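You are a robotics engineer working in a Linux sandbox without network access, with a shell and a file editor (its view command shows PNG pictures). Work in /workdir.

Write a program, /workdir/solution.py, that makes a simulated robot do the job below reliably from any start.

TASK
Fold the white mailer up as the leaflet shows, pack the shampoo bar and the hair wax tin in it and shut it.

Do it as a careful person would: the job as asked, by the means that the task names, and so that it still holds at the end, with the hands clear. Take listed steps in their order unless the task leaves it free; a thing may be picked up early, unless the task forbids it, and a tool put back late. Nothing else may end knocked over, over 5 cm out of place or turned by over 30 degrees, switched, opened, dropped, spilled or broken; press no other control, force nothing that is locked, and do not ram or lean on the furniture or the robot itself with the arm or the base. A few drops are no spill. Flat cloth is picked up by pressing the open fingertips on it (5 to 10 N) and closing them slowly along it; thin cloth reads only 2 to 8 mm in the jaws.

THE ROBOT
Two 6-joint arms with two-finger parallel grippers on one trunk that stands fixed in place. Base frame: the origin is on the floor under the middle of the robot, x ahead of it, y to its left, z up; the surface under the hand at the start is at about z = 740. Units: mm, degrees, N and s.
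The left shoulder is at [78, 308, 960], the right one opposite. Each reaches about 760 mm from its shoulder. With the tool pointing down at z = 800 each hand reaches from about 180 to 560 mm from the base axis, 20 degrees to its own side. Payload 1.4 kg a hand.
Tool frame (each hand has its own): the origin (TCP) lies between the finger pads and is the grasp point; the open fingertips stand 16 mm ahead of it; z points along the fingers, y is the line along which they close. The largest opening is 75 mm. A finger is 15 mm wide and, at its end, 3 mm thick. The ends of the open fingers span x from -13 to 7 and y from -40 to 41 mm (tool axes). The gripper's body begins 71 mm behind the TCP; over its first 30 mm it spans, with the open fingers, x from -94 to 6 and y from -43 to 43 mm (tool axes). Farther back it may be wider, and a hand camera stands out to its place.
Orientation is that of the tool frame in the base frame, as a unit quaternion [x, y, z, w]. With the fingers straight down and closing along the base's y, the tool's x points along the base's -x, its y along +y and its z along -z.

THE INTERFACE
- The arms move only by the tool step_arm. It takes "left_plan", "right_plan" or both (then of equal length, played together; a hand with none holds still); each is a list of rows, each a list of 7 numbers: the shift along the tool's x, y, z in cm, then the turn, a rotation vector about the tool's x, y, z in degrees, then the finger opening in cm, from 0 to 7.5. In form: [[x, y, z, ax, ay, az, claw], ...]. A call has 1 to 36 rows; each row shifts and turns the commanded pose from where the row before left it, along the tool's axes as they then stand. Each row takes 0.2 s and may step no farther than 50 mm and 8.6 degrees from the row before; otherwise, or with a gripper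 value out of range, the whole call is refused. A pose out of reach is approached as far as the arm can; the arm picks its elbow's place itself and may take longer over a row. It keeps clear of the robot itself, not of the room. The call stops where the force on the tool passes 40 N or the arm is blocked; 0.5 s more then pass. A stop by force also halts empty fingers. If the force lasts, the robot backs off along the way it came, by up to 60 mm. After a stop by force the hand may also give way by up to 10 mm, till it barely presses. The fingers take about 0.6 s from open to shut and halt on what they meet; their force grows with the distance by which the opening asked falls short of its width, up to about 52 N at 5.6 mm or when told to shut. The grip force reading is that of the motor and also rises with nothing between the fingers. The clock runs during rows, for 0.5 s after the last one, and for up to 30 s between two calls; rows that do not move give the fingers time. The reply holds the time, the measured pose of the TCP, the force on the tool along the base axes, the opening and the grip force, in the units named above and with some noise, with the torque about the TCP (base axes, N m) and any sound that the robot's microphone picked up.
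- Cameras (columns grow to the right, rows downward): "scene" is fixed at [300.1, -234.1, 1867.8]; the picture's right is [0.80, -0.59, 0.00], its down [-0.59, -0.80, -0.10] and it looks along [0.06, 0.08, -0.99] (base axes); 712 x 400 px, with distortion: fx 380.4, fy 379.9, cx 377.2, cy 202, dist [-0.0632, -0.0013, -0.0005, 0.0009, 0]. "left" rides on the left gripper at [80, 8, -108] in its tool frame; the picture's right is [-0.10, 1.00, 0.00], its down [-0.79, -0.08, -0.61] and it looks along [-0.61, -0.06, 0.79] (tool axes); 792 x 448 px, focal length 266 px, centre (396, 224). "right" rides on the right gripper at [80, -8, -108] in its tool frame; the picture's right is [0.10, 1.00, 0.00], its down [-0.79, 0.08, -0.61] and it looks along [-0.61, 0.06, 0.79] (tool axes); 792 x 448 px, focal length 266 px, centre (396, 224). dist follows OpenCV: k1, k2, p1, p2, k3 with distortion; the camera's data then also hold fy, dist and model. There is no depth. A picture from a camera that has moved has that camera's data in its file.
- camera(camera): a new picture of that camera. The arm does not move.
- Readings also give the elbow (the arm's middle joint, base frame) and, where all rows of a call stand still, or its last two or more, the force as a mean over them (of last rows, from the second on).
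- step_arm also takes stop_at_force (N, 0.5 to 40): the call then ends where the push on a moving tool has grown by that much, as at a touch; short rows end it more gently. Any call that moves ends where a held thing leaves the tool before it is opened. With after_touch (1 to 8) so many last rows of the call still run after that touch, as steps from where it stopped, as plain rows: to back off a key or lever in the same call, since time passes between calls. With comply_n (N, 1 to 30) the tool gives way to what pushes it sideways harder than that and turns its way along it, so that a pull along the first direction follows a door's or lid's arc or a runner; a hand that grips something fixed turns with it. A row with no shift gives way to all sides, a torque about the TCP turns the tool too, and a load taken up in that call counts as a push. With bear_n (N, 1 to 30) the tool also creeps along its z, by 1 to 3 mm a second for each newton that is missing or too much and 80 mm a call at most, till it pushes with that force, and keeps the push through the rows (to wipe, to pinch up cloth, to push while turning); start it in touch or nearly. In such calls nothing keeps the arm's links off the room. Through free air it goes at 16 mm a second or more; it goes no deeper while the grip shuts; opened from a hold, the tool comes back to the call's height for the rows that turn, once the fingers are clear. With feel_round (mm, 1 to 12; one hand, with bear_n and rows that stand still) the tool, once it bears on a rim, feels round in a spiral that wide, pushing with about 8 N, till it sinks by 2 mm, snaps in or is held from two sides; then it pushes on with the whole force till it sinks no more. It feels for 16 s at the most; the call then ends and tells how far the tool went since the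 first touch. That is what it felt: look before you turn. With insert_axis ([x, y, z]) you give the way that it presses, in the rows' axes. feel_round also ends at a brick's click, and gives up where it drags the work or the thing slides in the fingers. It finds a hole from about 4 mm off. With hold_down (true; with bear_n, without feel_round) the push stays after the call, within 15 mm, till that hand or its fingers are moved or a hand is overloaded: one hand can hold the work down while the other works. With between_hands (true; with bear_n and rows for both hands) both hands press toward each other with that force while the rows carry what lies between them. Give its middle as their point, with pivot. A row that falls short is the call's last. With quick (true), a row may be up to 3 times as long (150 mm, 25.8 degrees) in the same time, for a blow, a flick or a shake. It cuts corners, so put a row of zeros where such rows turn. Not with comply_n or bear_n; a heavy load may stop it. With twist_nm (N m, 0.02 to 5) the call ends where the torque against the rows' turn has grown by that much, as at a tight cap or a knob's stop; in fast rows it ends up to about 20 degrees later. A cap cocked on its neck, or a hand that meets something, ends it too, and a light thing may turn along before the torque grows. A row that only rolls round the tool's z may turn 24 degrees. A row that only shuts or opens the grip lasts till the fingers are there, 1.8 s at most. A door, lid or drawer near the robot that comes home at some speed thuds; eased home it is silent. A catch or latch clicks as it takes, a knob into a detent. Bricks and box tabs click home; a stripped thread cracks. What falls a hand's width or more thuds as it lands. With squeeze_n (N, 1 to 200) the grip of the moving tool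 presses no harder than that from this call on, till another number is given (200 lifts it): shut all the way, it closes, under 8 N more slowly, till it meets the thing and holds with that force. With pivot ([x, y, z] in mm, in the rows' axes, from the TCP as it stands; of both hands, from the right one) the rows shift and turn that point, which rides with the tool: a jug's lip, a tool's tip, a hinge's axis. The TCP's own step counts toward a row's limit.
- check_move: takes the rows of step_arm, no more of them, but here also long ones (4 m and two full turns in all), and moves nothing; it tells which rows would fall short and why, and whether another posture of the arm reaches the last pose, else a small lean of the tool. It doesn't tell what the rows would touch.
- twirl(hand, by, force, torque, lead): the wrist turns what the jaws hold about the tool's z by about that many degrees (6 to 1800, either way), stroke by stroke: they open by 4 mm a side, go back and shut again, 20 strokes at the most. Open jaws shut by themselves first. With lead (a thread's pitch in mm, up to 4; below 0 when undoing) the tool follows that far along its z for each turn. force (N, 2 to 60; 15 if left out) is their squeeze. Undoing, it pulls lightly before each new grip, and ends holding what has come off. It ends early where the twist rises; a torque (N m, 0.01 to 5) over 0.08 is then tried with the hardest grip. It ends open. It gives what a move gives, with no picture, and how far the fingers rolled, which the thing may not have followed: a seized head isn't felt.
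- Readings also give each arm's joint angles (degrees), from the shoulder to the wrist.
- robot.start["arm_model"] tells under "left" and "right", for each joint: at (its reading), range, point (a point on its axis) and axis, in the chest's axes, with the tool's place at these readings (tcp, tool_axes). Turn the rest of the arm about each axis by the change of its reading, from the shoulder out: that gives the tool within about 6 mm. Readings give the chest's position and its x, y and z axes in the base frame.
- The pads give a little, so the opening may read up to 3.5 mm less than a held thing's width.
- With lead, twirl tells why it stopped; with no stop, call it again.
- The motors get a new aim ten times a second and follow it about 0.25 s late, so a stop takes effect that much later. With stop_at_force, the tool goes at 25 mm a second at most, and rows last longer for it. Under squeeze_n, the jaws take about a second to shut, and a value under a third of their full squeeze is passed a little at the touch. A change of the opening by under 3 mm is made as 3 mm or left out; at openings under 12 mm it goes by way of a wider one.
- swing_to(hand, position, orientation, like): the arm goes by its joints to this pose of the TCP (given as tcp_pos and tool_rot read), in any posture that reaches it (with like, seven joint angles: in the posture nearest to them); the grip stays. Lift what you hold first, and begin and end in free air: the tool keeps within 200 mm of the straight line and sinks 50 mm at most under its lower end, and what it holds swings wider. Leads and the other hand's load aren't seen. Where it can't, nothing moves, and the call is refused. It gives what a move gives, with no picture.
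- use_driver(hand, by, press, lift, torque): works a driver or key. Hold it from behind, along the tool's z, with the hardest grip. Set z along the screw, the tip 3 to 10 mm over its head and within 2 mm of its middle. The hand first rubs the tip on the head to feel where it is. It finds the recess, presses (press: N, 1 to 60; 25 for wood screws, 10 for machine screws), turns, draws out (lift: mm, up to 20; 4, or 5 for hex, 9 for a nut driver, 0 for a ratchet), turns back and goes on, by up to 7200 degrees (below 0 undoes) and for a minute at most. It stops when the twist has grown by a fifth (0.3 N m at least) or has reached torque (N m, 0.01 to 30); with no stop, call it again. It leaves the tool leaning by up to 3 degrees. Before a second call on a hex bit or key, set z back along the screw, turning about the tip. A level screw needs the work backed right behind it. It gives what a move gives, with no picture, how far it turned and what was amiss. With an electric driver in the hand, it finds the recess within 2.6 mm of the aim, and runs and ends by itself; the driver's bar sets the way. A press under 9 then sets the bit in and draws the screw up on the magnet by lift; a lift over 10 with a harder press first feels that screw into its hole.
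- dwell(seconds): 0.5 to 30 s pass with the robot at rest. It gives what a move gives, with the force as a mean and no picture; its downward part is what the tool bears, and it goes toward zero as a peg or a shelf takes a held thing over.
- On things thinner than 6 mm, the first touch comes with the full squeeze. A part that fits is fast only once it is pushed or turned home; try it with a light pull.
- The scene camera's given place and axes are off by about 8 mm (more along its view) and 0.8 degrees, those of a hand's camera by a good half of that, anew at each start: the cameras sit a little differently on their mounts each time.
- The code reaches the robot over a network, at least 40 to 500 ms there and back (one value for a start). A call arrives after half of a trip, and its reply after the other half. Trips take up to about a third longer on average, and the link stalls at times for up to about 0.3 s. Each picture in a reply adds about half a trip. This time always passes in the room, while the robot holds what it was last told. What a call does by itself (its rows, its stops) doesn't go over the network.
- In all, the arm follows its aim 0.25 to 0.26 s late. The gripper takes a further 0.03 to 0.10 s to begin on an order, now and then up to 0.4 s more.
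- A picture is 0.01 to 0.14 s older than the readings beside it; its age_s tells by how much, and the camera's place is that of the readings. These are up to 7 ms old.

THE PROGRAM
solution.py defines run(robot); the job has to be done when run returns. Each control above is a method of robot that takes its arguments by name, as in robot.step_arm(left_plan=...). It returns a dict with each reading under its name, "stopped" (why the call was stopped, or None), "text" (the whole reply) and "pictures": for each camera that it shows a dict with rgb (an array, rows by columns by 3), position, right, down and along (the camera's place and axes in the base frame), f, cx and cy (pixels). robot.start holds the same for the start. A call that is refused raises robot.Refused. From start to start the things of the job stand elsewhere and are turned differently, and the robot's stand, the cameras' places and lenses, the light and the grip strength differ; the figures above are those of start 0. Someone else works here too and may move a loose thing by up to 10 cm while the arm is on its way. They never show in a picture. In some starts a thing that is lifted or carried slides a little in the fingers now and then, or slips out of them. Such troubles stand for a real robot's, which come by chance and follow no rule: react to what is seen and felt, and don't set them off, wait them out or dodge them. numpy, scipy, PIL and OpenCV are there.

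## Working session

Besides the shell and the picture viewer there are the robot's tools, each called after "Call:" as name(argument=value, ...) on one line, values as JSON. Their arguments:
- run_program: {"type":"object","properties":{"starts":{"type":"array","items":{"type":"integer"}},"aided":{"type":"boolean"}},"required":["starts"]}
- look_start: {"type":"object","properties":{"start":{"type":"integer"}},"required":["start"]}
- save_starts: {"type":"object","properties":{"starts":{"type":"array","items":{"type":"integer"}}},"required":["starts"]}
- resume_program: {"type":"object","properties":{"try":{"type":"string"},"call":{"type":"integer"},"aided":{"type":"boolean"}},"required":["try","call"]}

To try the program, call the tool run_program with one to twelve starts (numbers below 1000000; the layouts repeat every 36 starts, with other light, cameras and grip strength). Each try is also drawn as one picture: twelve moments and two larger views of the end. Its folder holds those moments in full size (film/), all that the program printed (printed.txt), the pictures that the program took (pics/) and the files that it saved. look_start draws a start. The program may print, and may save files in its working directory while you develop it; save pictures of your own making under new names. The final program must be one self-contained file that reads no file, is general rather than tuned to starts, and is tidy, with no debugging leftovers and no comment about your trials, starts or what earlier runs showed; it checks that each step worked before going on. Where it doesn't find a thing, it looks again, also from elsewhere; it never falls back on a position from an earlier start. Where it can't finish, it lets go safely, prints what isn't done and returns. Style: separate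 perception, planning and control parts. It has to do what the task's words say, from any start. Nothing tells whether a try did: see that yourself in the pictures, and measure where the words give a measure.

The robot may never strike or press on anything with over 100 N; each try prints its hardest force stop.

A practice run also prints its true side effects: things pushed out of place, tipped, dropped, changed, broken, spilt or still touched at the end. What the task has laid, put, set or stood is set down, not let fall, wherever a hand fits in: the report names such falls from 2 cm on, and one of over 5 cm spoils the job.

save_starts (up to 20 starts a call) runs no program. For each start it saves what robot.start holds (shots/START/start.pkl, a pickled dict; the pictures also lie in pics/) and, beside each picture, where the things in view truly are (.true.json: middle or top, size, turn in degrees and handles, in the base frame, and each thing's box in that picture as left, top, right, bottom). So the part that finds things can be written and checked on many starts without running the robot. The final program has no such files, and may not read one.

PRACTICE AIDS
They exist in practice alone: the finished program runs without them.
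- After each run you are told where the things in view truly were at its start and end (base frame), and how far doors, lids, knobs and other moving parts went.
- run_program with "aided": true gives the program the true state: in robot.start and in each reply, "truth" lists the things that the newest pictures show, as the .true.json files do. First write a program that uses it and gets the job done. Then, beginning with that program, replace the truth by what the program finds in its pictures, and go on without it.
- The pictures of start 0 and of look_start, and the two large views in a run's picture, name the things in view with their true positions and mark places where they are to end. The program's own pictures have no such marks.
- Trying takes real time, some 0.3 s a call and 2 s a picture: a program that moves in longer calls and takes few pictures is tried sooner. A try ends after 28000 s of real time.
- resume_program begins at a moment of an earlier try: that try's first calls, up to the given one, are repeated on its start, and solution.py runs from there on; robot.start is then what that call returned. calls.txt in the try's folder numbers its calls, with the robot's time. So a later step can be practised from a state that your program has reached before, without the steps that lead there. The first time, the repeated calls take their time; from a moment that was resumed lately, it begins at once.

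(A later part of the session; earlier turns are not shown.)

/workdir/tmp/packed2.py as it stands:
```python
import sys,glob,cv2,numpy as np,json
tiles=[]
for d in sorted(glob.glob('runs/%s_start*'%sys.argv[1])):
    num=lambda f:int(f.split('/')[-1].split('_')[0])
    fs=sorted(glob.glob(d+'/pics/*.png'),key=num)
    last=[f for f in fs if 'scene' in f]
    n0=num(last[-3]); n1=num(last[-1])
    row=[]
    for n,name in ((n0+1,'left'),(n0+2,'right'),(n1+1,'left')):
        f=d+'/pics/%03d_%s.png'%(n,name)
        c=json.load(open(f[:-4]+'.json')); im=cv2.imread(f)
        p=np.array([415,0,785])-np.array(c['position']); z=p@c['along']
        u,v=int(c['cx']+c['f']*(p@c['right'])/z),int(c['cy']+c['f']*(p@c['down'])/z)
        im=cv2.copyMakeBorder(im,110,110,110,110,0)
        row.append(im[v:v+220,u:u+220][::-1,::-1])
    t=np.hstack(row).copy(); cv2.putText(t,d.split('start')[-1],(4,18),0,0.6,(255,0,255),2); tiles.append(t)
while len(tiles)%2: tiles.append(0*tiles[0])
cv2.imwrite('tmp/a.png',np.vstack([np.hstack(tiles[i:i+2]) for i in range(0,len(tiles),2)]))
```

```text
truly, at the start (base frame, mm): white mailer middle [375.0, 95.0, 741.0], turned 150.0 degrees; shampoo bar middle [346.0, 289.0, 750.0], turned 132.0 degrees; white mailer inside top [373.0, 91.0, 743.0], turned 150.0 degrees; hair wax tin middle [345.0, -296.0, 749.0], turned 8.0 degrees; white mailer lid middle [293.0, -45.0, 741.0], turned to -0.0 degrees (shut 90.0, open 0.0); white mailer tuck flap middle [254.0, -112.0, 741.0], turned to -0.0 degrees (shut 90.0, open 0.0); white mailer right lid wing middle [211.0, 2.0, 741.0], turned to 0.0 degrees (shut 90.0, open 0.0); white mailer left lid wing middle [374.0, -93.0, 741.0], turned to 0.0 degrees (shut 90.0, open 0.0); white mailer back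 wall middle [333.0, 24.0, 741.0], turned to -0.0 degrees (shut 90.0, open 0.0); white mailer right front ear middle [327.0, 216.0, 741.0], turned to -0.0 degrees (shut 90.0, open 0.0); white mailer right back ear middle [246.0, 77.0, 741.0], turned to 0.0 degrees (shut 90.0, open 0.0); white mailer left back ear middle [423.0, -27.0, 741.0], turned to 0.0 degrees (shut 90.0, open 0.0); white mailer front wall middle [416.0, 165.0, 741.0], turned to 0.0 degrees (shut 90.0, open 0.0); white mailer right outer wall middle [277.0, 152.0, 741.0], turned to -0.0 degrees (shut 90.0, open 0.0); white mailer right wall top middle [247.0, 170.0, 741.0], turned to -0.0 degrees (shut 90.0, open 0.0); white mailer right inner wall middle [219.0, 186.0, 741.0], turned to -0.0 degrees (shut 90.0, open 0.0)
truly, at the end (base frame, mm): white mailer left wall top middle [417.0, 86.0, 802.0], turned to 94.0 degrees (shut 90.0, open 0.0); white mailer right wall top middle [418.0, -74.0, 802.0], turned to 94.1 degrees (shut 90.0, open 0.0); white mailer left outer wall middle [417.0, 89.0, 772.0], turned to 89.6 degrees (shut 90.0, open 0.0); white mailer right outer wall middle [418.0, -78.0, 772.0], turned to 89.6 degrees (shut 90.0, open 0.0); white mailer left inner wall middle [417.0, 82.0, 772.0], turned to 85.4 degrees (shut 90.0, open 0.0); white mailer left lid wing middle [419.0, 78.0, 778.0], turned to 89.0 degrees (shut 90.0, open 0.0); white mailer right inner wall middle [418.0, -71.0, 772.0], turned to 85.2 degrees (shut 90.0, open 0.0); white mailer right lid wing middle [419.0, -67.0, 778.0], turned to 89.0 degrees (shut 90.0, open 0.0); white mailer lid middle [418.0, 6.0, 800.0], turned to 91.5 degrees (shut 90.0, open 0.0); white mailer front wall middle [366.0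, 6.0, 772.0], turned to 89.3 degrees (shut 90.0, open 0.0); white mailer back wall middle [468.0, 6.0, 772.0], turned to 91.1 degrees (shut 90.0, open 0.0)
truly, parts that move: white mailer lid turns from 90 (shut) to 0 (open) degrees: -0 at the start, -21.7 to 91.5 on the way, 91.5 at the end; white mailer tuck flap turns from 90 (shut) to 0 (open) degrees: -0 at the start, -1.6 to 106 on the way, 88.1 at the end; white mailer right lid wing turns from 90 (shut) to 0 (open) degrees: 0 at the start, 0 to 149.9 on the way, 89 at the end; white mailer left lid wing turns from 90 (shut) to 0 (open) degrees: 0 at the start, -1.1 to 150.5 on the way, 89 at the end; white mailer back wall turns from 90 (shut) to 0 (open) degrees: -0 at the start, -0 to 143.7 on the way, 91.1 at the end; white mailer right front ear turns from 90 (shut) to 0 (open) degrees: -0 at the start, -12.7 to 163.8 on the way, 89.5 at the end; white mailer right back ear turns from 90 (shut) to 0 (open) degrees: 0 at the start, -20.3 to 171.2 on the way, 90 at the end; white mailer left back ear turns from 90 (shut) to 0 (open) degrees: 0 at the start, -20.3 to 162.6 on the way, 89.4 at the end
The mailer is folded, packed and shut.

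start 214: the program ran to its end; ended at 1051 s after 586 calls; force stops 0; side effects: none; picture: runs/101_start214/film.png
truly, at the start (base frame, mm): white mailer middle [372.0, -113.0, 741.0], turned -85.0 degrees; shampoo bar middle [443.0, 149.0, 750.0], turned 130.0 degrees; white mailer inside top [376.0, -113.0, 743.0], turned -85.0 degrees; hair wax tin middle [492.0, -302.0, 749.0], turned 14.0 degrees; white mailer right inner wall middle [387.0, -293.0, 741.0], turned to -0.0 degrees (shut 90.0, open 0.0); white mailer right wall top middle [384.0, -260.0, 741.0], turned to -0.0 degrees (shut 90.0, open 0.0); white mailer right front ear middle [300.0, -222.0, 741.0], turned to -0.0 degrees (shut 90.0, open 0.0); white mailer left inner wall middle [358.0, 67.0, 741.0], turned to -0.0 degrees (shut 90.0, open 0.0); white mailer right outer wall middle [382.0, -227.0, 741.0], turned to -0.0 degrees (shut 90.0, open 0.0); white mailer left wall top middle [360.0, 34.0, 741.0], turned to -0.0 degrees (shut 90.0, open 0.0)
truly, at the end (base frame, mm): white mailer left wall top middle [405.0, 74.0, 802.0], turned to 93.9 degrees (shut 90.0, open 0.0); white mailer right wall top middle [408.0, -87.0, 802.0], turned to 94.0 degrees (shut 90.0, open 0.0); white mailer left outer wall middle [405.0, 77.0, 772.0], turned to 89.6 degrees (shut 90.0, open 0.0); white mailer right outer wall middle [408.0, -90.0, 772.0], turned to 89.6 degrees (shut 90.0, open 0.0); white mailer left inner wall middle [405.0, 70.0, 772.0], turned to 85.4 degrees (shut 90.0, open 0.0); white mailer left lid wing middle [407.0, 66.0, 778.0], turned to 89.0 degrees (shut 90.0, open 0.0); white mailer right inner wall middle [408.0, -83.0, 772.0], turned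 to 85.3 degrees (shut 90.0, open 0.0); white mailer right lid wing middle [409.0, -79.0, 778.0], turned to 89.0 degrees (shut 90.0, open 0.0); white mailer lid middle [407.0, -7.0, 800.0], turned to 91.5 degrees (shut 90.0, open 0.0); white mailer front wall middle [355.0, -8.0, 772.0], turned to 89.3 degrees (shut 90.0, open 0.0); white mailer tuck flap middle [358.0, -7.0, 771.0], turned to 88.1 degrees (shut 90.0, open 0.0); white mailer back wall middle [457.0, -6.0, 772.0], turned to 91.1 degrees (shut 90.0, open 0.0)
truly, parts that move: white mailer right inner wall turns from 90 (shut) to 0 (open) degrees: -0 at the start, -0 to 112.6 on the way, 85.3 at the end; white mailer right wall top turns from 90 (shut) to 0 (open) degrees: -0 at the start, -0 to 99.2 on the way, 94 at the end; white mailer right front ear turns from 90 (shut) to 0 (open) degrees: -0 at the start, -12.3 to 166.4 on the way, 90 at the end; white mailer left inner wall turns from 90 (shut) to 0 (open) degrees: -0 at the start, -0 to 108.7 on the way, 85.4 at the end; white mailer right outer wall turns from 90 (shut) to 0 (open) degrees: -0 at the start, -0 to 90.4 on the way, 89.6 at the end; white mailer left wall top turns from 90 (shut) to 0 (open) degrees: -0 at the start, -0 to 97.2 on the way, 93.9 at the end; white mailer right back ear turns from 90 (shut) to 0 (open) degrees: 0 at the start, -21.2 to 165.7 on the way, 90.1 at the end; white mailer front wall turns from 90 (shut) to 0 (open) degrees: 0 at the start, 0 to 140.8 on the way, 89.3 at the end
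The mailer is folded, packed and shut.

start 215: the program ran to its end; ended at 1166 s after 602 calls; force stops 1, the hardest at 40 N; side effects: none; picture: runs/101_start215/film.png
truly, at the start (base frame, mm): white mailer middle [317.0, -71.0, 741.0], turned -89.0 degrees; shampoo bar middle [358.0, 288.0, 750.0], turned 164.0 degrees; white mailer inside top [321.0, -71.0, 743.0], turned -89.0 degrees; hair wax tin middle [292.0, -452.0, 749.0], turned 54.0 degrees; white mailer left front ear middle [234.0, 30.0, 741.0], turned to -0.0 degrees (shut 90.0, open 0.0); white mailer left wall top middle [313.0, 77.0, 741.0], turned to -0.0 degrees (shut 90.0, open 0.0); white mailer left outer wall middle [314.0, 43.0, 741.0], turned to -0.0 degrees (shut 90.0, open 0.0); white mailer left inner wall middle [312.0, 110.0, 741.0], turned to -0.0 degrees (shut 90.0, open 0.0); white mailer right inner wall middle [322.0, -252.0, 741.0], turned to -0.0 degrees (shut 90.0, open 0.0); white mailer right wall top middle [321.0, -219.0, 741.0], turned to -0.0 degrees (shut 90.0, open 0.0); white mailer right outer wall middle [320.0, -185.0, 741.0], turned to -0.0 degrees (shut 90.0, open 0.0); white mailer left back ear middle [395.0, 34.0, 741.0], turned to 0.0 degrees (shut 90.0, open 0.0); white mailer front wall middle [235.0, -73.0, 741.0], turned to 0.0 degrees (shut 90.0, open 0.0); white mailer right back ear middle [400.0, -171.0, 741.0], turned to 0.0 degrees (shut 90.0, open 0.0); white mailer right front ear middle [239.0, -175.0, 741.0], turned to -0.0 degrees (shut 90.0, open 0.0); white mailer back wall middle [399.0, -69.0, 741.0], turned to -0.0 degrees (shut 90.0, open 0.0)
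truly, at the end (base frame, mm): white mailer left wall top middle [407.0, 86.0, 802.0], turned to 93.9 degrees (shut 90.0, open 0.0); white mailer right wall top middle [418.0, -74.0, 802.0], turned to 94.0 degrees (shut 90.0, open 0.0); white mailer left outer wall middle [407.0, 89.0, 772.0], turned to 89.6 degrees (shut 90.0, open 0.0); white mailer right outer wall middle [419.0, -77.0, 772.0], turned to 89.6 degrees (shut 90.0, open 0.0); white mailer left inner wall middle [407.0, 82.0, 772.0], turned to 85.4 degrees (shut 90.0, open 0.0); white mailer left lid wing middle [409.0, 78.0, 778.0], turned to 89.0 degrees (shut 90.0, open 0.0); white mailer right inner wall middle [418.0, -70.0, 772.0], turned to 85.3 degrees (shut 90.0, open 0.0); white mailer right lid wing middle [419.0, -66.0, 778.0], turned to 89.0 degrees (shut 90.0, open 0.0); white mailer lid middle [413.0, 6.0, 800.0], turned to 91.5 degrees (shut 90.0, open 0.0); white mailer front wall middle [361.0, 2.0, 772.0], turned to 89.3 degrees (shut 90.0, open 0.0); white mailer tuck flap middle [364.0, 3.0, 771.0], turned to 88.1 degrees (shut 90.0, open 0.0); white mailer back wall middle [463.0, 10.0, 772.0], turned to 91.1 degrees (shut 90.0, open 0.0)
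truly, parts that move: white mailer left front ear turns from 90 (shut) to 0 (open) degrees: -0 at the start, -27.9 to 167.7 on the way, 89.6 at the end; white mailer left wall top turns from 90 (shut) to 0 (open) degrees: -0 at the start, -0 to 97.7 on the way, 93.9 at the end; white mailer left outer wall turns from 90 (shut) to 0 (open) degrees: -0 at the start, -0 to 90.6 on the way, 89.6 at the end; white mailer left inner wall turns from 90 (shut) to 0 (open) degrees: -0 at the start, -0 to 113.5 on the way, 85.4 at the end; white mailer right inner wall turns from 90 (shut) to 0 (open) degrees: -0 at the start, -0 to 111.7 on the way, 85.3 at the end; white mailer right wall top turns from 90 (shut) to 0 (open) degrees: -0 at the start, -0 to 99 on the way, 94 at the end; white mailer right outer wall turns from 90 (shut) to 0 (open) degrees: -0 at the start, -0 to 90.4 on the way, 89.6 at the end; white mailer left back ear turns from 90 (shut) to 0 (open) degrees: 0 at the start, -21.3 to 160.4 on the way, 89.4 at the end
Trouble when trying to raise the front wall: a pose was out of reach.
The mailer is folded, packed and shut.

start 216: the program ran to its end; ended at 980 s after 524 calls; force stops 0; side effects: none; picture: runs/101_start216/film.png
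truly, at the start (base frame, mm): white mailer middle [480.0, -58.0, 741.0], turned 180.0 degrees; shampoo bar middle [527.0, 154.0, 750.0], turned -16.0 degrees; white mailer inside top [480.0, -62.0, 743.0], turned 180.0 degrees; hair wax tin middle [380.0, -459.0, 749.0], turned 34.0 degrees; white mailer right lid wing middle [385.0, -220.0, 741.0], turned to 0.0 degrees (shut 90.0, open 0.0); white mailer tuck flap middle [479.0, -297.0, 741.0], turned to -0.0 degrees (shut 90.0, open 0.0)
truly, at the end (base frame, mm): white mailer left wall top middle [412.0, 88.0, 802.0], turned to 93.9 degrees (shut 90.0, open 0.0); white mailer right wall top middle [414.0, -72.0, 802.0], turned to 94.0 degrees (shut 90.0, open 0.0); white mailer left outer wall middle [412.0, 91.0, 772.0], turned to 89.6 degrees (shut 90.0, open 0.0); white mailer left inner wall middle [412.0, 84.0, 772.0], turned to 85.4 degrees (shut 90.0, open 0.0); white mailer left lid wing middle [414.0, 80.0, 778.0], turned to 89.0 degrees (shut 90.0, open 0.0); white mailer right outer wall middle [414.0, -76.0, 772.0], turned to 89.6 degrees (shut 90.0, open 0.0); white mailer right inner wall middle [414.0, -69.0, 772.0], turned to 85.3 degrees (shut 90.0, open 0.0); white mailer right lid wing middle [415.0, -65.0, 778.0], turned to 89.0 degrees (shut 90.0, open 0.0); white mailer lid middle [413.0, 8.0, 800.0], turned to 91.5 degrees (shut 90.0, open 0.0); white mailer front wall middle [361.0, 7.0, 772.0], turned to 89.3 degrees (shut 90.0, open 0.0); white mailer back wall middle [464.0, 8.0, 772.0], turned to 91.1 degrees (shut 90.0, open 0.0)
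truly, parts that move: white mailer right lid wing turns from 90 (shut) to 0 (open) degrees: 0 at the start, 0 to 148.5 on the way, 89 at the end; white mailer tuck flap turns from 90 (shut) to 0 (open) degrees: -0 at the start, -1.3 to 123.3 on the way, 88.1 at the end; white mailer lid turns from 90 (shut) to 0 (open) degrees: -0 at the start, -20.8 to 91.5 on the way, 91.5 at the end; white mailer right back ear turns from 90 (shut) to 0 (open) degrees: 0 at the start, -22.7 to 170.9 on the way, 90.5 at the end; white mailer back wall turns from 90 (shut) to 0 (open) degrees: -0 at the start, -0 to 144.6 on the way, 91.1 at the end; white mailer left lid wing turns from 90 (shut) to 0 (open) degrees: 0 at the start, -1.7 to 147.5 on the way, 89 at the end; white mailer right wall top turns from 90 (shut) to 0 (open) degrees: -0 at the start, -0 to 98.9 on the way, 94 at the end; white mailer right inner wall turns from 90 (shut) to 0 (open) degrees: -0 at the start, -0 to 110.6 on the way, 85.3 at the end
The mailer is folded, packed and shut.

start 217: the program ran to its end; ended at 954 s after 552 calls; force stops 0; side effects: none; picture: runs/101_start217/film.png
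truly, at the start (base frame, mm): white mailer middle [438.0, -46.0, 741.0], turned -85.0 degrees; shampoo bar middle [620.0, 158.0, 750.0], turned 40.0 degrees; white mailer inside top [442.0, -45.0, 743.0], turned -85.0 degrees; hair wax tin middle [585.0, -242.0, 749.0], turned 14.0 degrees; white mailer right inner wall middle [455.0, -226.0, 741.0], turned to -0.0 degrees (shut 90.0, open 0.0); white mailer right front ear middle [368.0, -155.0, 741.0], turned to -0.0 degrees (shut 90.0, open 0.0); white mailer left inner wall middle [422.0, 134.0, 741.0], turned to -0.0 degrees (shut 90.0, open 0.0); white mailer right wall top middle [452.0, -193.0, 741.0], turned to -0.0 degrees (shut 90.0, open 0.0)
truly, at the end (base frame, mm): white mailer left wall top middle [405.0, 78.0, 802.0], turned to 93.9 degrees (shut 90.0, open 0.0); white mailer right wall top middle [406.0, -82.0, 802.0], turned to 94.1 degrees (shut 90.0, open 0.0); white mailer left outer wall middle [405.0, 82.0, 772.0], turned to 89.6 degrees (shut 90.0, open 0.0); white mailer right outer wall middle [406.0, -85.0, 772.0], turned to 89.6 degrees (shut 90.0, open 0.0); white mailer left inner wall middle [405.0, 75.0, 772.0], turned to 85.4 degrees (shut 90.0, open 0.0); white mailer left lid wing middle [406.0, 71.0, 778.0], turned to 89.0 degrees (shut 90.0, open 0.0); white mailer right inner wall middle [406.0, -78.0, 772.0], turned to 85.2 degrees (shut 90.0, open 0.0); white mailer right lid wing middle [407.0, -74.0, 778.0], turned to 89.0 degrees (shut 90.0, open 0.0); white mailer lid middle [406.0, -2.0, 800.0], turned to 91.5 degrees (shut 90.0, open 0.0); white mailer front wall middle [353.0, -2.0, 772.0], turned to 89.3 degrees (shut 90.0, open 0.0); white mailer back wall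 middle [456.0, -2.0, 772.0], turned to 91.1 degrees (shut 90.0, open 0.0)
truly, parts that move: white mailer right inner wall turns from 90 (shut) to 0 (open) degrees: -0 at the start, -0 to 110.1 on the way, 85.2 at the end; white mailer right front ear turns from 90 (shut) to 0 (open) degrees: -0 at the start, -6.8 to 165.1 on the way, 90 at the end; white mailer left inner wall turns from 90 (shut) to 0 (open) degrees: -0 at the start, -0 to 111.2 on the way, 85.4 at the end; white mailer right wall top turns from 90 (shut) to 0 (open) degrees: -0 at the start, -0 to 99 on the way, 94.1 at the end; white mailer right outer wall turns from 90 (shut) to 0 (open) degrees: -0 at the start, -0 to 90.5 on the way, 89.6 at the end; white mailer left wall top turns from 90 (shut) to 0 (open) degrees: -0 at the start, -0 to 97.8 on the way, 93.9 at the end; white mailer right back ear turns from 90 (shut) to 0 (open) degrees: 0 at the start, -21.6 to 169.5 on the way, 89.5 at the end; white mailer front wall turns from 90 (shut) to 0 (open) degrees: 0 at the start, 0 to 138.1 on the way, 89.3 at the end
The mailer is folded, packed and shut.

start 218: the program ran to its end; ended at 1376 s after 660 calls; force stops 0; side effects: none; picture: runs/101_start218/film.png
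truly, at the start (base frame, mm): white mailer middle [476.0, 48.0, 741.0], turned -56.0 degrees; shampoo bar middle [521.0, 404.0, 750.0], turned 46.0 degrees; white mailer inside top [480.0, 51.0, 743.0], turned -56.0 degrees; hair wax tin middle [539.0, -269.0, 749.0], turned -123.0 degrees; white mailer left inner wall middle [374.0, 198.0, 741.0], turned to -0.0 degrees (shut 90.0, open 0.0); white mailer left wall top middle [393.0, 171.0, 741.0], turned to -0.0 degrees (shut 90.0, open 0.0)
truly, at the end (base frame, mm): white mailer right wall top middle [412.0, -89.0, 802.0], turned to 94.0 degrees (shut 90.0, open 0.0); white mailer left wall top middle [409.0, 71.0, 803.0], turned to 79.1 degrees (shut 90.0, open 0.0); white mailer right outer wall middle [412.0, -92.0, 772.0], turned to 89.6 degrees (shut 90.0, open 0.0); white mailer right inner wall middle [412.0, -85.0, 772.0], turned to 85.3 degrees (shut 90.0, open 0.0); white mailer right lid wing middle [413.0, -81.0, 778.0], turned to 89.0 degrees (shut 90.0, open 0.0); white mailer left outer wall middle [409.0, 75.0, 772.0], turned to 89.6 degrees (shut 90.0, open 0.0); white mailer left inner wall middle [409.0, 68.0, 774.0], turned to 100.1 degrees (shut 90.0, open 0.0); white mailer lid middle [411.0, -9.0, 800.0], turned to 91.4 degrees (shut 90.0, open 0.0); white mailer front wall middle [359.0, -10.0, 772.0], turned to 89.3 degrees (shut 90.0, open 0.0); white mailer tuck flap middle [362.0, -10.0, 771.0], turned to 88.1 degrees (shut 90.0, open 0.0); white mailer back wall middle [462.0, -8.0, 772.0], turned to 91.1 degrees (shut 90.0, open 0.0)
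truly, parts that move: white mailer left inner wall turns from 90 (shut) to 0 (open) degrees: -0 at the start, -0 to 116.6 on the way, 100.1 at the end; white mailer left wall top turns from 90 (shut) to 0 (open) degrees: -0 at the start, -0.1 to 88 on the way, 79.1 at the end; white mailer left outer wall turns from 90 (shut) to 0 (open) degrees: -0 at the start, -0 to 90.6 on the way, 89.6 at the end; white mailer left back ear turns from 90 (shut) to 0 (open) degrees: 0 at the start, -19.6 to 166.9 on the way, 89.5 at the end; white mailer left front ear turns from 90 (shut) to 0 (open) degrees: -0 at the start, -13.1 to 164.6 on the way, 89.5 at the end; white mailer left lid wing turns from 90 (shut) to 0 (open) degrees: 0 at the start, 0 to 149.7 on the way, 89 at the end; white mailer right front ear turns from 90 (shut) to 0 (open) degrees: -0 at the start, -13.1 to 163.9 on the way, 89.6 at the end; white mailer back wall turns from 90 (shut) to 0 (open) degrees: -0 at the start, -0 to 143.4 on the way, 91.1 at the end
Trouble when trying to raise the front wall: the front wall does not stand.
Trouble when trying to fold the left wall: the wall is not between the fingers.
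The mailer is folded, packed and shut.

start 219: the program ran to its end; ended at 993 s after 556 calls; force stops 0; side effects: none; picture: runs/101_start219/film.png
truly, at the start (base frame, mm): white mailer middle [510.0, 78.0, 741.0], turned 71.0 degrees; shampoo bar middle [416.0, 330.0, 750.0], turned 156.0 degrees; white mailer inside top [506.0, 79.0, 743.0], turned 71.0 degrees; hair wax tin middle [341.0, -192.0, 749.0], turned -88.0 degrees; white mailer right lid wing middle [386.0, 219.0, 741.0], turned to 0.0 degrees (shut 90.0, open 0.0); white mailer tuck flap middle [283.0, 154.0, 741.0], turned to -0.0 degrees (shut 90.0, open 0.0); white mailer left lid wing middle [325.0, 40.0, 741.0], turned to 0.0 degrees (shut 90.0, open 0.0); white mailer lid middle [356.0, 130.0, 741.0], turned to -0.0 degrees (shut 90.0, open 0.0); white mailer left back ear middle [400.0, 6.0, 741.0], turned to 0.0 degrees (shut 90.0, open 0.0); white mailer left inner wall middle [452.0, -94.0, 741.0], turned to -0.0 degrees (shut 90.0, open 0.0); white mailer right back ear middle [466.0, 200.0, 741.0], turned to 0.0 degrees (shut 90.0, open 0.0); white mailer left wall top middle [462.0, -63.0, 741.0], turned to -0.0 degrees (shut 90.0, open 0.0); white mailer back wall middle [432.0, 104.0, 741.0], turned to -0.0 degrees (shut 90.0, open 0.0); white mailer left outer wall middle [473.0, -30.0, 741.0], turned to -0.0 degrees (shut 90.0, open 0.0); white mailer right outer wall middle [546.0, 186.0, 741.0], turned to -0.0 degrees (shut 90.0, open 0.0); white mailer right wall top middle [557.0, 218.0, 741.0], turned to -0.0 degrees (shut 90.0, open 0.0)
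truly, at the end (base frame, mm): white mailer right wall top middle [418.0, -84.0, 802.0], turned to 94.1 degrees (shut 90.0, open 0.0); white mailer left wall top middle [415.0, 77.0, 802.0], turned to 93.9 degrees (shut 90.0, open 0.0); white mailer right outer wall middle [418.0, -87.0, 772.0], turned to 89.6 degrees (shut 90.0, open 0.0); white mailer left outer wall middle [415.0, 80.0, 772.0], turned to 89.6 degrees (shut 90.0, open 0.0); white mailer right inner wall middle [418.0, -80.0, 772.0], turned to 85.2 degrees (shut 90.0, open 0.0); white mailer right lid wing middle [419.0, -76.0, 778.0], turned to 89.0 degrees (shut 90.0, open 0.0); white mailer left inner wall middle [415.0, 73.0, 772.0], turned to 85.4 degrees (shut 90.0, open 0.0); white mailer left lid wing middle [416.0, 68.0, 778.0], turned to 90.8 degrees (shut 90.0, open 0.0); white mailer lid middle [417.0, -4.0, 800.0], turned to 91.5 degrees (shut 90.0, open 0.0); white mailer front wall middle [365.0, -5.0, 772.0], turned to 89.3 degrees (shut 90.0, open 0.0); white mailer back wall middle [467.0, -3.0, 772.0], turned to 91.1 degrees (shut 90.0, open 0.0)
truly, parts that move: white mailer right lid wing turns from 90 (shut) to 0 (open) degrees: 0 at the start, -1.7 to 149.1 on the way, 89 at the end; white mailer tuck flap turns from 90 (shut) to 0 (open) degrees: -0 at the start, -1.3 to 115.4 on the way, 88.1 at the end; white mailer left lid wing turns from 90 (shut) to 0 (open) degrees: 0 at the start, 0 to 153.4 on the way, 90.8 at the end; white mailer lid turns from 90 (shut) to 0 (open) degrees: -0 at the start, -21.8 to 91.5 on the way, 91.5 at the end; white mailer left back ear turns from 90 (shut) to 0 (open) degrees: 0 at the start, -24.4 to 158.5 on the way, 89.4 at the end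; white mailer left inner wall turns from 90 (shut) to 0 (open) degrees: -0 at the start, -0 to 108.8 on the way, 85.4 at the end; white mailer right back ear turns from 90 (shut) to 0 (open) degrees: 0 at the start, -24.4 to 172 on the way, 90 at the end; white mailer left wall top turns from 90 (shut) to 0 (open) degrees: -0 at the start, -0 to 98.3 on the way, 93.9 at the end
The mailer is folded, packed and shut.

start 220: the program ran to its end; ended at 1092 s after 561 calls; force stops 0; side effects: none; picture: runs/101_start220/film.png
truly, at the start (base frame, mm): white mailer middle [456.0, 20.0, 741.0], turned -148.0 degrees; shampoo bar middle [330.0, 271.0, 750.0], turned -54.0 degrees; white mailer inside top [458.0, 17.0, 743.0], turned -148.0 degrees; hair wax tin middle [370.0, -248.0, 749.0], turned -161.0 degrees; white mailer right inner wall middle [304.0, -77.0, 741.0], turned to -0.0 degrees (shut 90.0, open 0.0); white mailer right wall top middle [331.0, -59.0, 741.0], turned to -0.0 degrees (shut 90.0, open 0.0); white mailer right outer wall middle [360.0, -41.0, 741.0], turned to -0.0 degrees (shut 90.0, open 0.0); white mailer right back ear middle [413.0, -103.0, 741.0], turned to 0.0 degrees (shut 90.0, open 0.0); white mailer front wall middle [412.0, 89.0, 741.0], turned to 0.0 degrees (shut 90.0, open 0.0); white mailer right front ear middle [326.0, 33.0, 741.0], turned to -0.0 degrees (shut 90.0, open 0.0); white mailer left front ear middle [499.0, 143.0, 741.0], turned to -0.0 degrees (shut 90.0, open 0.0); white mailer right lid wing middle [464.0, -168.0, 741.0], turned to 0.0 degrees (shut 90.0, open 0.0); white mailer back wall middle [500.0, -49.0, 741.0], turned to -0.0 degrees (shut 90.0, open 0.0); white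 mailer left outer wall middle [552.0, 81.0, 741.0], turned to -0.0 degrees (shut 90.0, open 0.0); white mailer lid middle [543.0, -117.0, 741.0], turned to -0.0 degrees (shut 90.0, open 0.0); white mailer left wall top middle [581.0, 100.0, 741.0], turned to -0.0 degrees (shut 90.0, open 0.0)
truly, at the end (base frame, mm): white mailer left wall top middle [409.0, 87.0, 802.0], turned to 93.9 degrees (shut 90.0, open 0.0); white mailer left outer wall middle [409.0, 91.0, 772.0], turned to 89.6 degrees (shut 90.0, open 0.0); white mailer left inner wall middle [410.0, 83.0, 772.0], turned to 85.4 degrees (shut 90.0, open 0.0); white mailer left lid wing middle [411.0, 79.0, 778.0], turned to 89.0 degrees (shut 90.0, open 0.0); white mailer right wall top middle [414.0, -73.0, 802.0], turned to 94.0 degrees (shut 90.0, open 0.0); white mailer right outer wall middle [414.0, -76.0, 772.0], turned to 89.6 degrees (shut 90.0, open 0.0); white mailer right inner wall middle [414.0, -69.0, 772.0], turned to 85.3 degrees (shut 90.0, open 0.0); white mailer right lid wing middle [415.0, -65.0, 778.0], turned to 89.0 degrees (shut 90.0, open 0.0); white mailer lid middle [412.0, 7.0, 800.0], turned to 91.4 degrees (shut 90.0, open 0.0); white mailer front wall middle [360.0, 5.0, 772.0], turned to 89.3 degrees (shut 90.0, open 0.0); white mailer back wall middle [463.0, 9.0, 772.0], turned to 91.1 degrees (shut 90.0, open 0.0)
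truly, parts that move: white mailer right inner wall turns from 90 (shut) to 0 (open) degrees: -0 at the start, -0 to 109 on the way, 85.3 at the end; white mailer right wall top turns from 90 (shut) to 0 (open) degrees: -0 at the start, -0 to 99.3 on the way, 94 at the end; white mailer right outer wall turns from 90 (shut) to 0 (open) degrees: -0 at the start, -0 to 90.5 on the way, 89.6 at the end; white mailer right back ear turns from 90 (shut) to 0 (open) degrees: 0 at the start, -21.1 to 164.9 on the way, 89.5 at the end; white mailer front wall turns from 90 (shut) to 0 (open) degrees: 0 at the start, 0 to 140.9 on the way, 89.3 at the end; white mailer right front ear turns from 90 (shut) to 0 (open) degrees: -0 at the start, -12.6 to 164.5 on the way, 90 at the end; white mailer left front ear turns from 90 (shut) to 0 (open) degrees: -0 at the start, -12.6 to 163.4 on the way, 89.4 at the end; white mailer right lid wing turns from 90 (shut) to 0 (open) degrees: 0 at the start, -0.1 to 150.2 on the way, 89 at the end
The mailer is folded, packed and shut.

start 221: the program ran to its end; ended at 1142 s after 605 calls; force stops 0; side effects: none; picture: runs/101_start221/film.png
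truly, at the start (base frame, mm): white mailer middle [383.0, -21.0, 741.0], turned -159.0 degrees; shampoo bar middle [275.0, 219.0, 750.0], turned 174.0 degrees; white mailer inside top [384.0, -25.0, 743.0], turned -159.0 degrees; hair wax tin middle [477.0, -337.0, 749.0], turned 152.0 degrees; white mailer right lid wing middle [352.0, -206.0, 741.0], turned to 0.0 degrees (shut 90.0, open 0.0); white mailer right back ear middle [315.0, -133.0, 741.0], turned to 0.0 degrees (shut 90.0, open 0.0); white mailer lid middle [440.0, -173.0, 741.0], turned to -0.0 degrees (shut 90.0, open 0.0); white mailer tuck flap middle [467.0, -245.0, 741.0], turned to -0.0 degrees (shut 90.0, open 0.0); white mailer back wall middle [412.0, -98.0, 741.0], turned to -0.0 degrees (shut 90.0, open 0.0); white mailer right front ear middle [258.0, 18.0, 741.0], turned to -0.0 degrees (shut 90.0, open 0.0); white mailer front wall middle [354.0, 55.0, 741.0], turned to 0.0 degrees (shut 90.0, open 0.0); white mailer right outer wall middle [276.0, -62.0, 741.0], turned to -0.0 degrees (shut 90.0, open 0.0); white mailer right wall top middle [244.0, -74.0, 741.0], turned to -0.0 degrees (shut 90.0, open 0.0); white mailer right inner wall middle [213.0, -85.0, 741.0], turned to -0.0 degrees (shut 90.0, open 0.0); white mailer left lid wing middle [528.0, -140.0, 741.0], turned to 0.0 degrees (shut 90.0, open 0.0); white mailer left front ear middle [450.0, 91.0, 741.0], turned to -0.0 degrees (shut 90.0, open 0.0)
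truly, at the end (base frame, mm): white mailer left wall top middle [425.0, 80.0, 802.0], turned to 93.9 degrees (shut 90.0, open 0.0); white mailer right wall top middle [426.0, -80.0, 802.0], turned to 94.2 degrees (shut 90.0, open 0.0); white mailer left outer wall middle [425.0, 84.0, 772.0], turned to 89.6 degrees (shut 90.0, open 0.0); white mailer left inner wall middle [425.0, 77.0, 772.0], turned to 85.4 degrees (shut 90.0, open 0.0); white mailer left lid wing middle [426.0, 73.0, 778.0], turned to 89.0 degrees (shut 90.0, open 0.0); white mailer right outer wall middle [426.0, -83.0, 772.0], turned to 89.6 degrees (shut 90.0, open 0.0); white mailer right inner wall middle [426.0, -76.0, 772.0], turned to 85.1 degrees (shut 90.0, open 0.0); white mailer right lid wing middle [427.0, -72.0, 778.0], turned to 89.0 degrees (shut 90.0, open 0.0); white mailer lid middle [426.0, 0.0, 800.0], turned to 91.4 degrees (shut 90.0, open 0.0); white mailer front wall middle [374.0, 0.0, 772.0], turned to 89.3 degrees (shut 90.0, open 0.0); white mailer back wall middle [476.0, 1.0, 772.0], turned to 91.1 degrees (shut 90.0, open 0.0)
truly, parts that move: white mailer right lid wing turns from 90 (shut) to 0 (open) degrees: 0 at the start, -1.1 to 149.5 on the way, 89 at the end; white mailer right back ear turns from 90 (shut) to 0 (open) degrees: 0 at the start, -17.8 to 172 on the way, 90 at the end; white mailer lid turns from 90 (shut) to 0 (open) degrees: -0 at the start, -23.6 to 91.5 on the way, 91.4 at the end; white mailer tuck flap turns from 90 (shut) to 0 (open) degrees: -0 at the start, -1.3 to 125.6 on the way, 88.1 at the end; white mailer back wall turns from 90 (shut) to 0 (open) degrees: -0 at the start, -0 to 142.8 on the way, 91.1 at the end; white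 mailer right front ear turns from 90 (shut) to 0 (open) degrees: -0 at the start, -13.5 to 164.2 on the way, 89.9 at the end; white mailer front wall turns from 90 (shut) to 0 (open) degrees: 0 at the start, 0 to 141.4 on the way, 89.3 at the end; white mailer right outer wall turns from 90 (shut) to 0 (open) degrees: -0 at the start, -0 to 90.5 on the way, 89.6 at the end
Trouble when trying to pack the thing on the left: stopped in row 3 (left hand): the held thing left the tool; the commanded pose is now the measured one.
The mailer is folded, packed and shut.
```

```bash
cd /workdir; cat tmp/pv.py; ls runs/101_start212/pics | grep png | awk -F_ '$1>380' | tr '\n' ' '; echo; ls runs/101_start218/pics | grep png | awk -F_ '$1>220' | tr '\n' ' '; python3 tmp/packed2.py 101
```

```text
import sys,cv2,numpy as np,glob
run=sys.argv[1]; ims=[]
for n in sys.argv[2:]:
    f=glob.glob(f'/workdir/runs/{run}/pics/{int(n):03d}_*.png')[0]
    im=cv2.imread(f)
    if 'scene' not in f: im=im[::-1,::-1].copy()
    im=cv2.resize(im,(792,448)); cv2.putText(im,f.split('/')[-1],(5,20),0,0.7,(0,0,255),2); ims.append(im)
while len(ims)%2: ims.append(np.zeros_like(ims[0]))
cv2.imwrite('/workdir/tmp/a.png',np.vstack([np.hstack(ims[i:i+2]) for i in range(0,len(ims),2)]))
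387_scene.png 388_left.png 389_right.png 391_left.png 393_left.png 395_left.png 397_left.png 405_scene.png 406_right.png 407_left.png 413_scene.png 414_left.png 415_right.png 416_scene.png 418_right.png 419_scene.png 420_left.png 422_right.png 423_scene.png 424_left.png 426_right.png 428_right.png 436_scene.png 437_left.png 438_right.png 444_scene.png 445_left.png 446_right.png 447_scene.png 448_left.png 449_right.png 451_left.png 456_right.png 457_scene.png 459_right.png 469_right.png 470_scene.png 472_right.png 481_right.png 482_scene.png 489_right.png 490_scene.png 494_scene.png 495_left.png 496_right.png 498_right.png 503_left.png 504_scene.png 506_left.png 516_left.png 517_scene.png 524_left.png 525_scene.png 529_scene.png 530_left.png 531_right.png 533_right.png 536_left.png 537_scene.png 583_scene.png 584_left.png 585_right.png 594_scene.png 595_left.png 596_right.png 597_scene.png 598_left.png 599_right.png 601_right.png 604_left.png 605_scene.png 616_scene.png 617_left.png 618_right.png 627_scene.png 628_left.png 629_right.png 630_scene.png 631_left.png 632_right.png 634_right.png 640_left.png 641_scene.png 652_scene.png 653_left.png 654_right.png 663_scene.png 664_left.png 665_right.png 666_scene.png 667_left.png 668_right.png 670_right.png 673_left.png 674_scene.png 686_scene.png 687_left.png 688_right.png 697_scene.png 698_left.png 699_right.png 700_scene.png 701_left.png 702_right.png 704_right.png 708_left.png 709_scene.png 721_scene.png 722_left.png 723_right.png 
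223_scene.png 224_left.png 225_right.png 227_right.png 231_right.png 232_scene.png 234_left.png 240_right.png 252_right.png 253_scene.png 258_scene.png 259_left.png 260_right.png 262_left.png 272_scene.png 273_left.png 274_right.png 276_right.png 285_left.png 286_scene.png 288_left.png 297_left.png 298_scene.png 300_left.png 309_left.png 310_scene.png 315_left.png 316_scene.png 319_left.png 320_scene.png 322_left.png 330_left.png 351_scene.png 352_left.png 353_right.png 354_scene.png 355_left.png 356_right.png 358_right.png 363_left.png 364_scene.png 369_left.png 370_scene.png 372_left.png 379_left.png 399_left.png 408_scene.png 409_left.png 410_right.png 412_right.png 419_left.png 425_left.png 426_scene.png 430_scene.png 431_left.png 432_right.png 434_left.png 439_right.png 440_scene.png 442_right.png 451_right.png 452_scene.png 454_right.png 463_right.png 464_scene.png 469_right.png 470_scene.png 472_right.png 479_right.png 493_right.png 502_scene.png 503_left.png 504_right.png 506_left.png 508_left.png 510_left.png 512_left.png 519_scene.png 520_right.png 521_left.png 527_scene.png 528_left.png 529_right.png 530_scene.png 531_left.png 533_right.png 534_scene.png 535_left.png 537_right.png 538_scene.png 539_left.png 541_right.png 543_right.png 550_scene.png 551_left.png 552_right.png 558_scene.png 559_left.png 560_right.png 561_scene.png 562_left.png 563_right.png 565_left.png 570_right.png 571_scene.png 573_right.png 582_right.png 583_scene.png 585_right.png 595_right.png 596_scene.png 603_right.png 604_scene.png 608_scene.png 609_left.png 610_right.png 612_right.png 617_left.png 618_scene.png 620_left.png 630_left.png 631_scene.png 639_left.png 640_scene.png 644_scene.png 645_left.png 646_right.png 648_right.png 654_left.png 655_scene.png 697_scene.png 698_left.png 699_right.png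 
```

View /workdir/tmp/a.png

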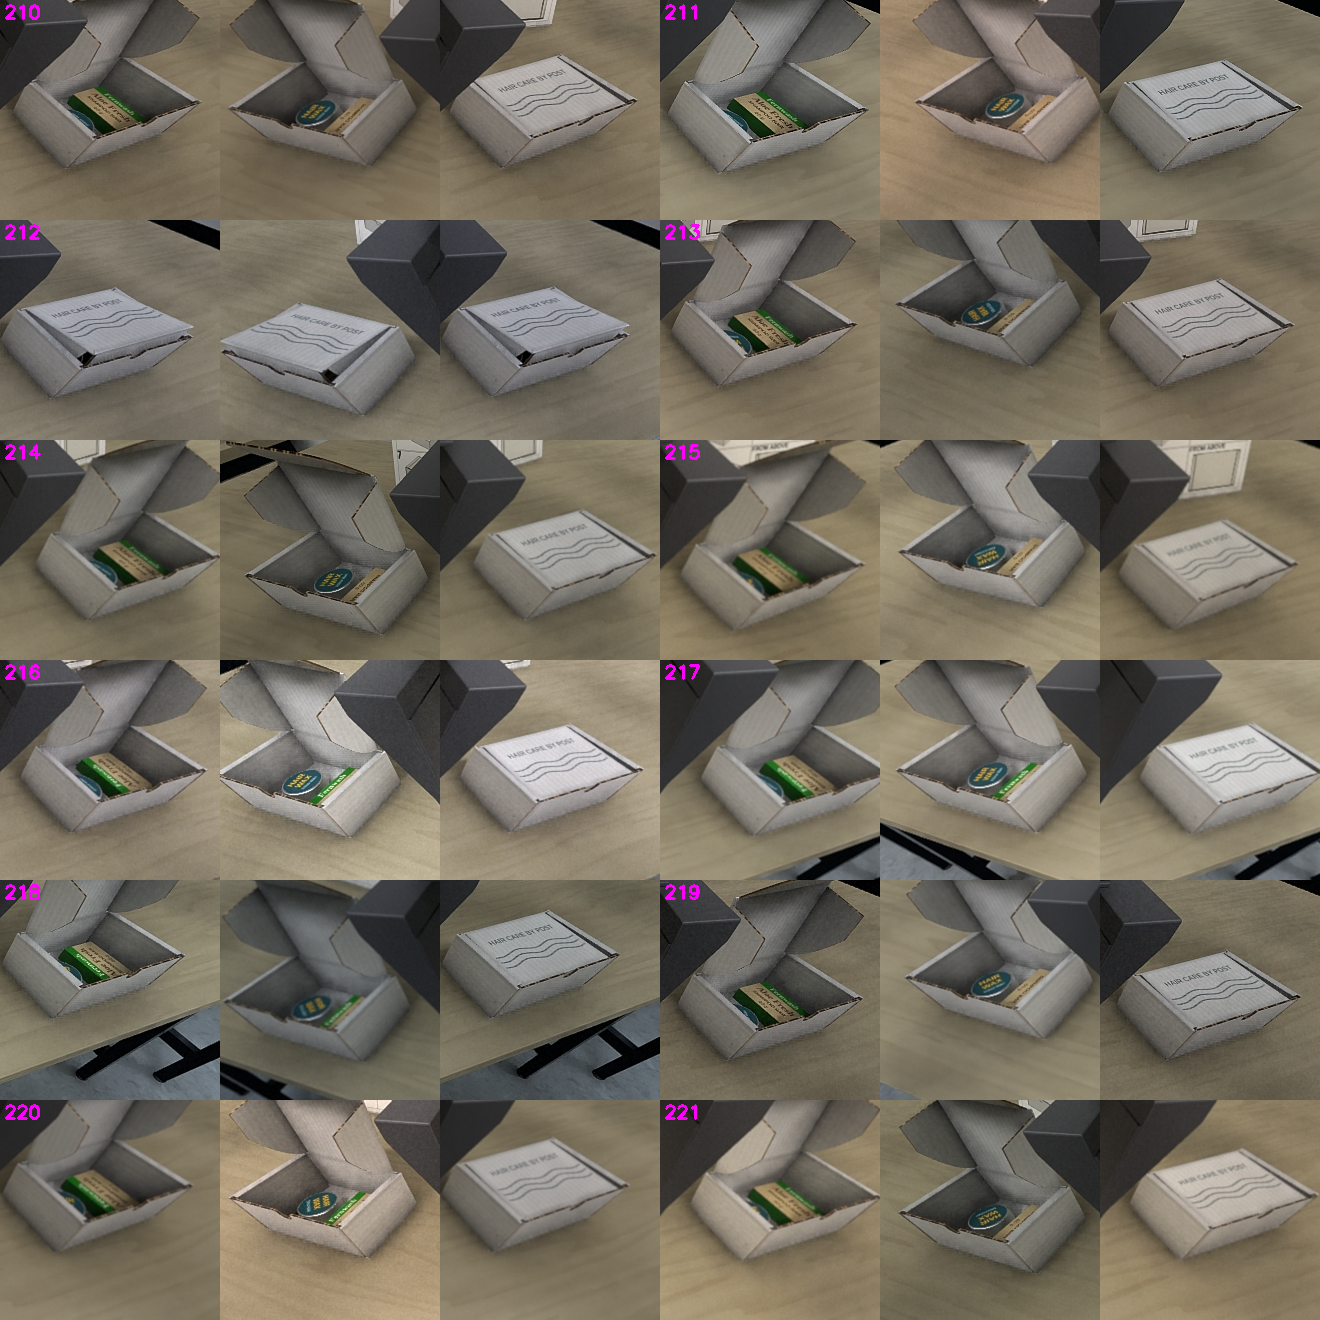

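```bash
cd /workdir && python3 tmp/pv.py 101_start212 426 428 438 445 446 536 && cp tmp/a.png tmp/b.png && python3 tmp/pv.py 101_start218 330 352 353 372 379 399 409 419; sed -n '/^class Thing/,/^def /p' dev/b_survey.py; grep -n "^BAR\|^TIN" -A1 dev/b_survey.py
```

```text
class Thing:
    """A thing to be packed, known by its size and by its coats: a colour and the faces that have it."""
    WIDTH = 52.0

    def __init__(self, name, length, height, coats):
        self.name, self.length, self.height, self.coats = name, length, height, coats
        self.circular = length == self.WIDTH
        self.yaws = [0] if self.circular else range(0, 360, 15)
        self.headings = range(0, 360, 30 if self.circular else 180)

    def blobs(self, sight, ground):
        """The places on the table, or on another level, where the first coat's colour is seen, the largest first."""
        xs, ys = np.arange(170, 720, 3.0), np.arange(-660, 660, 3.0)
        grid = np.stack(np.meshgrid(xs, ys, [ground + self.height], indexing='ij'), -1)[:, :, 0]
        uv, seen = sight.project(grid)
        mask = (sight.view.sample(self.coats[0][0](sight.view), uv) > 0.5) & seen
        mask = cv2.morphologyEx(mask.astype(np.uint8), cv2.MORPH_CLOSE, np.ones((5, 5), np.uint8))
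        _, _, stats, middles = cv2.connectedComponentsWithStats(mask)
        found = [(area, xs[0] + 3 * i, ys[0] + 3 * j) for area, (j, i) in zip(stats[1:, 4], middles[1:]) if 30 < area < 900]
        return [place for _, *place in sorted(found, reverse=True)[:3]]

    def overlap(self, sight, pose, window, colours, free):
        """How well the coats at this pose cover their colours in a window of the picture (0 to 1)."""
        eye, to_camera = apply(inv(pose), sight.camera[:3, 3]), inv(sight.camera) @ pose
        both, either = 0.0, 1.0
        for (_, faces), colour in zip(self.coats, colours):
            drawn = np.zeros(colour.shape, np.uint8)
            for corners, normal in faces:
                if (eye - corners[0]) @ normal > 0:
                    uv = window(sight.view.pixels(apply(to_camera, corners)))
                    cv2.fillConvexPoly(drawn, np.round(16 * uv).astype(np.int32), 1, shift=4)
            shared = (drawn * colour).sum()
            both += shared
            either += colour.sum() + np.count_nonzero(drawn & free) - shared + 0.3 * np.count_nonzero(drawn > free)
        return both / either

    def fit(self, sight, place, ground):
        """The best overlap near a place, and x, y and yaw for it."""
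        around = np.array([[*place, ground + self.height / 2]]) + 70 * np.array([X, -X, Y, -Y, X + Y, X - Y, Y - X, -X - Y]) * 0.8
        uv = sight.project(around)[0]
        corner, scale = uv.min(0), np.ptp(uv, axis=0) / 120
        grid = corner + scale * np.mgrid[:120, :120][::-1].transpose(1, 2, 0)
        free = (sight.view.within(grid) & (sight.view.sample(sight.hidden, grid) > 1e5)).astype(np.uint8)
        colours = [cv2.morphologyEx(sight.view.sample(tint(sight.view), grid), cv2.MORPH_CLOSE, np.ones((7, 7))) * free
                   for tint, _ in self.coats]

        def score(guess):
            pose = hom(turn(UP, guess[2]), [*guess[:2], ground])
            return self.overlap(sight, pose, lambda uv: (uv - corner) / scale, colours, free)

        def climb(guess, steps):
            best = score(guess)
            for step in steps:
                moves = step * np.vstack([np.eye(3), -np.eye(3)]) * [1, 1, 0 if self.circular else 1.5]
                while (better := max((score(guess + m), tuple(guess + m)) for m in moves))[0] > best:
                    best, guess = better[0], np.array(better[1])
            return best, tuple(guess)

        starts = [np.array([*(place - turn(UP, yaw)[:2, 1] * aside), yaw]) for yaw in self.yaws for aside in (0, 14)]
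        starts = sorted((climb(guess, [6]) for guess in sorted(starts, key=score)[-10:]), reverse=True)[:3]
        return max(climb(np.array(guess), [3, 1.5, 0.7]) for _, guess in starts)

    def find(self, sight, ground=TABLE):
        """How well the thing fits at best in a view (0 to 1), and its x, y and yaw there."""
        return max([self.fit(sight, np.array(place), ground) for place in self.blobs(sight, ground)] + [(0.0, (0, 0, 0))])


def bar_coats(length=39.0, width=26.0, height=20.0, band=15.0):
158:BAR = Thing('shampoo bar', 78.0, 20.0, bar_coats())
159:TIN = Thing('hair wax tin', 52.0, 18.0, tin_coats())
```

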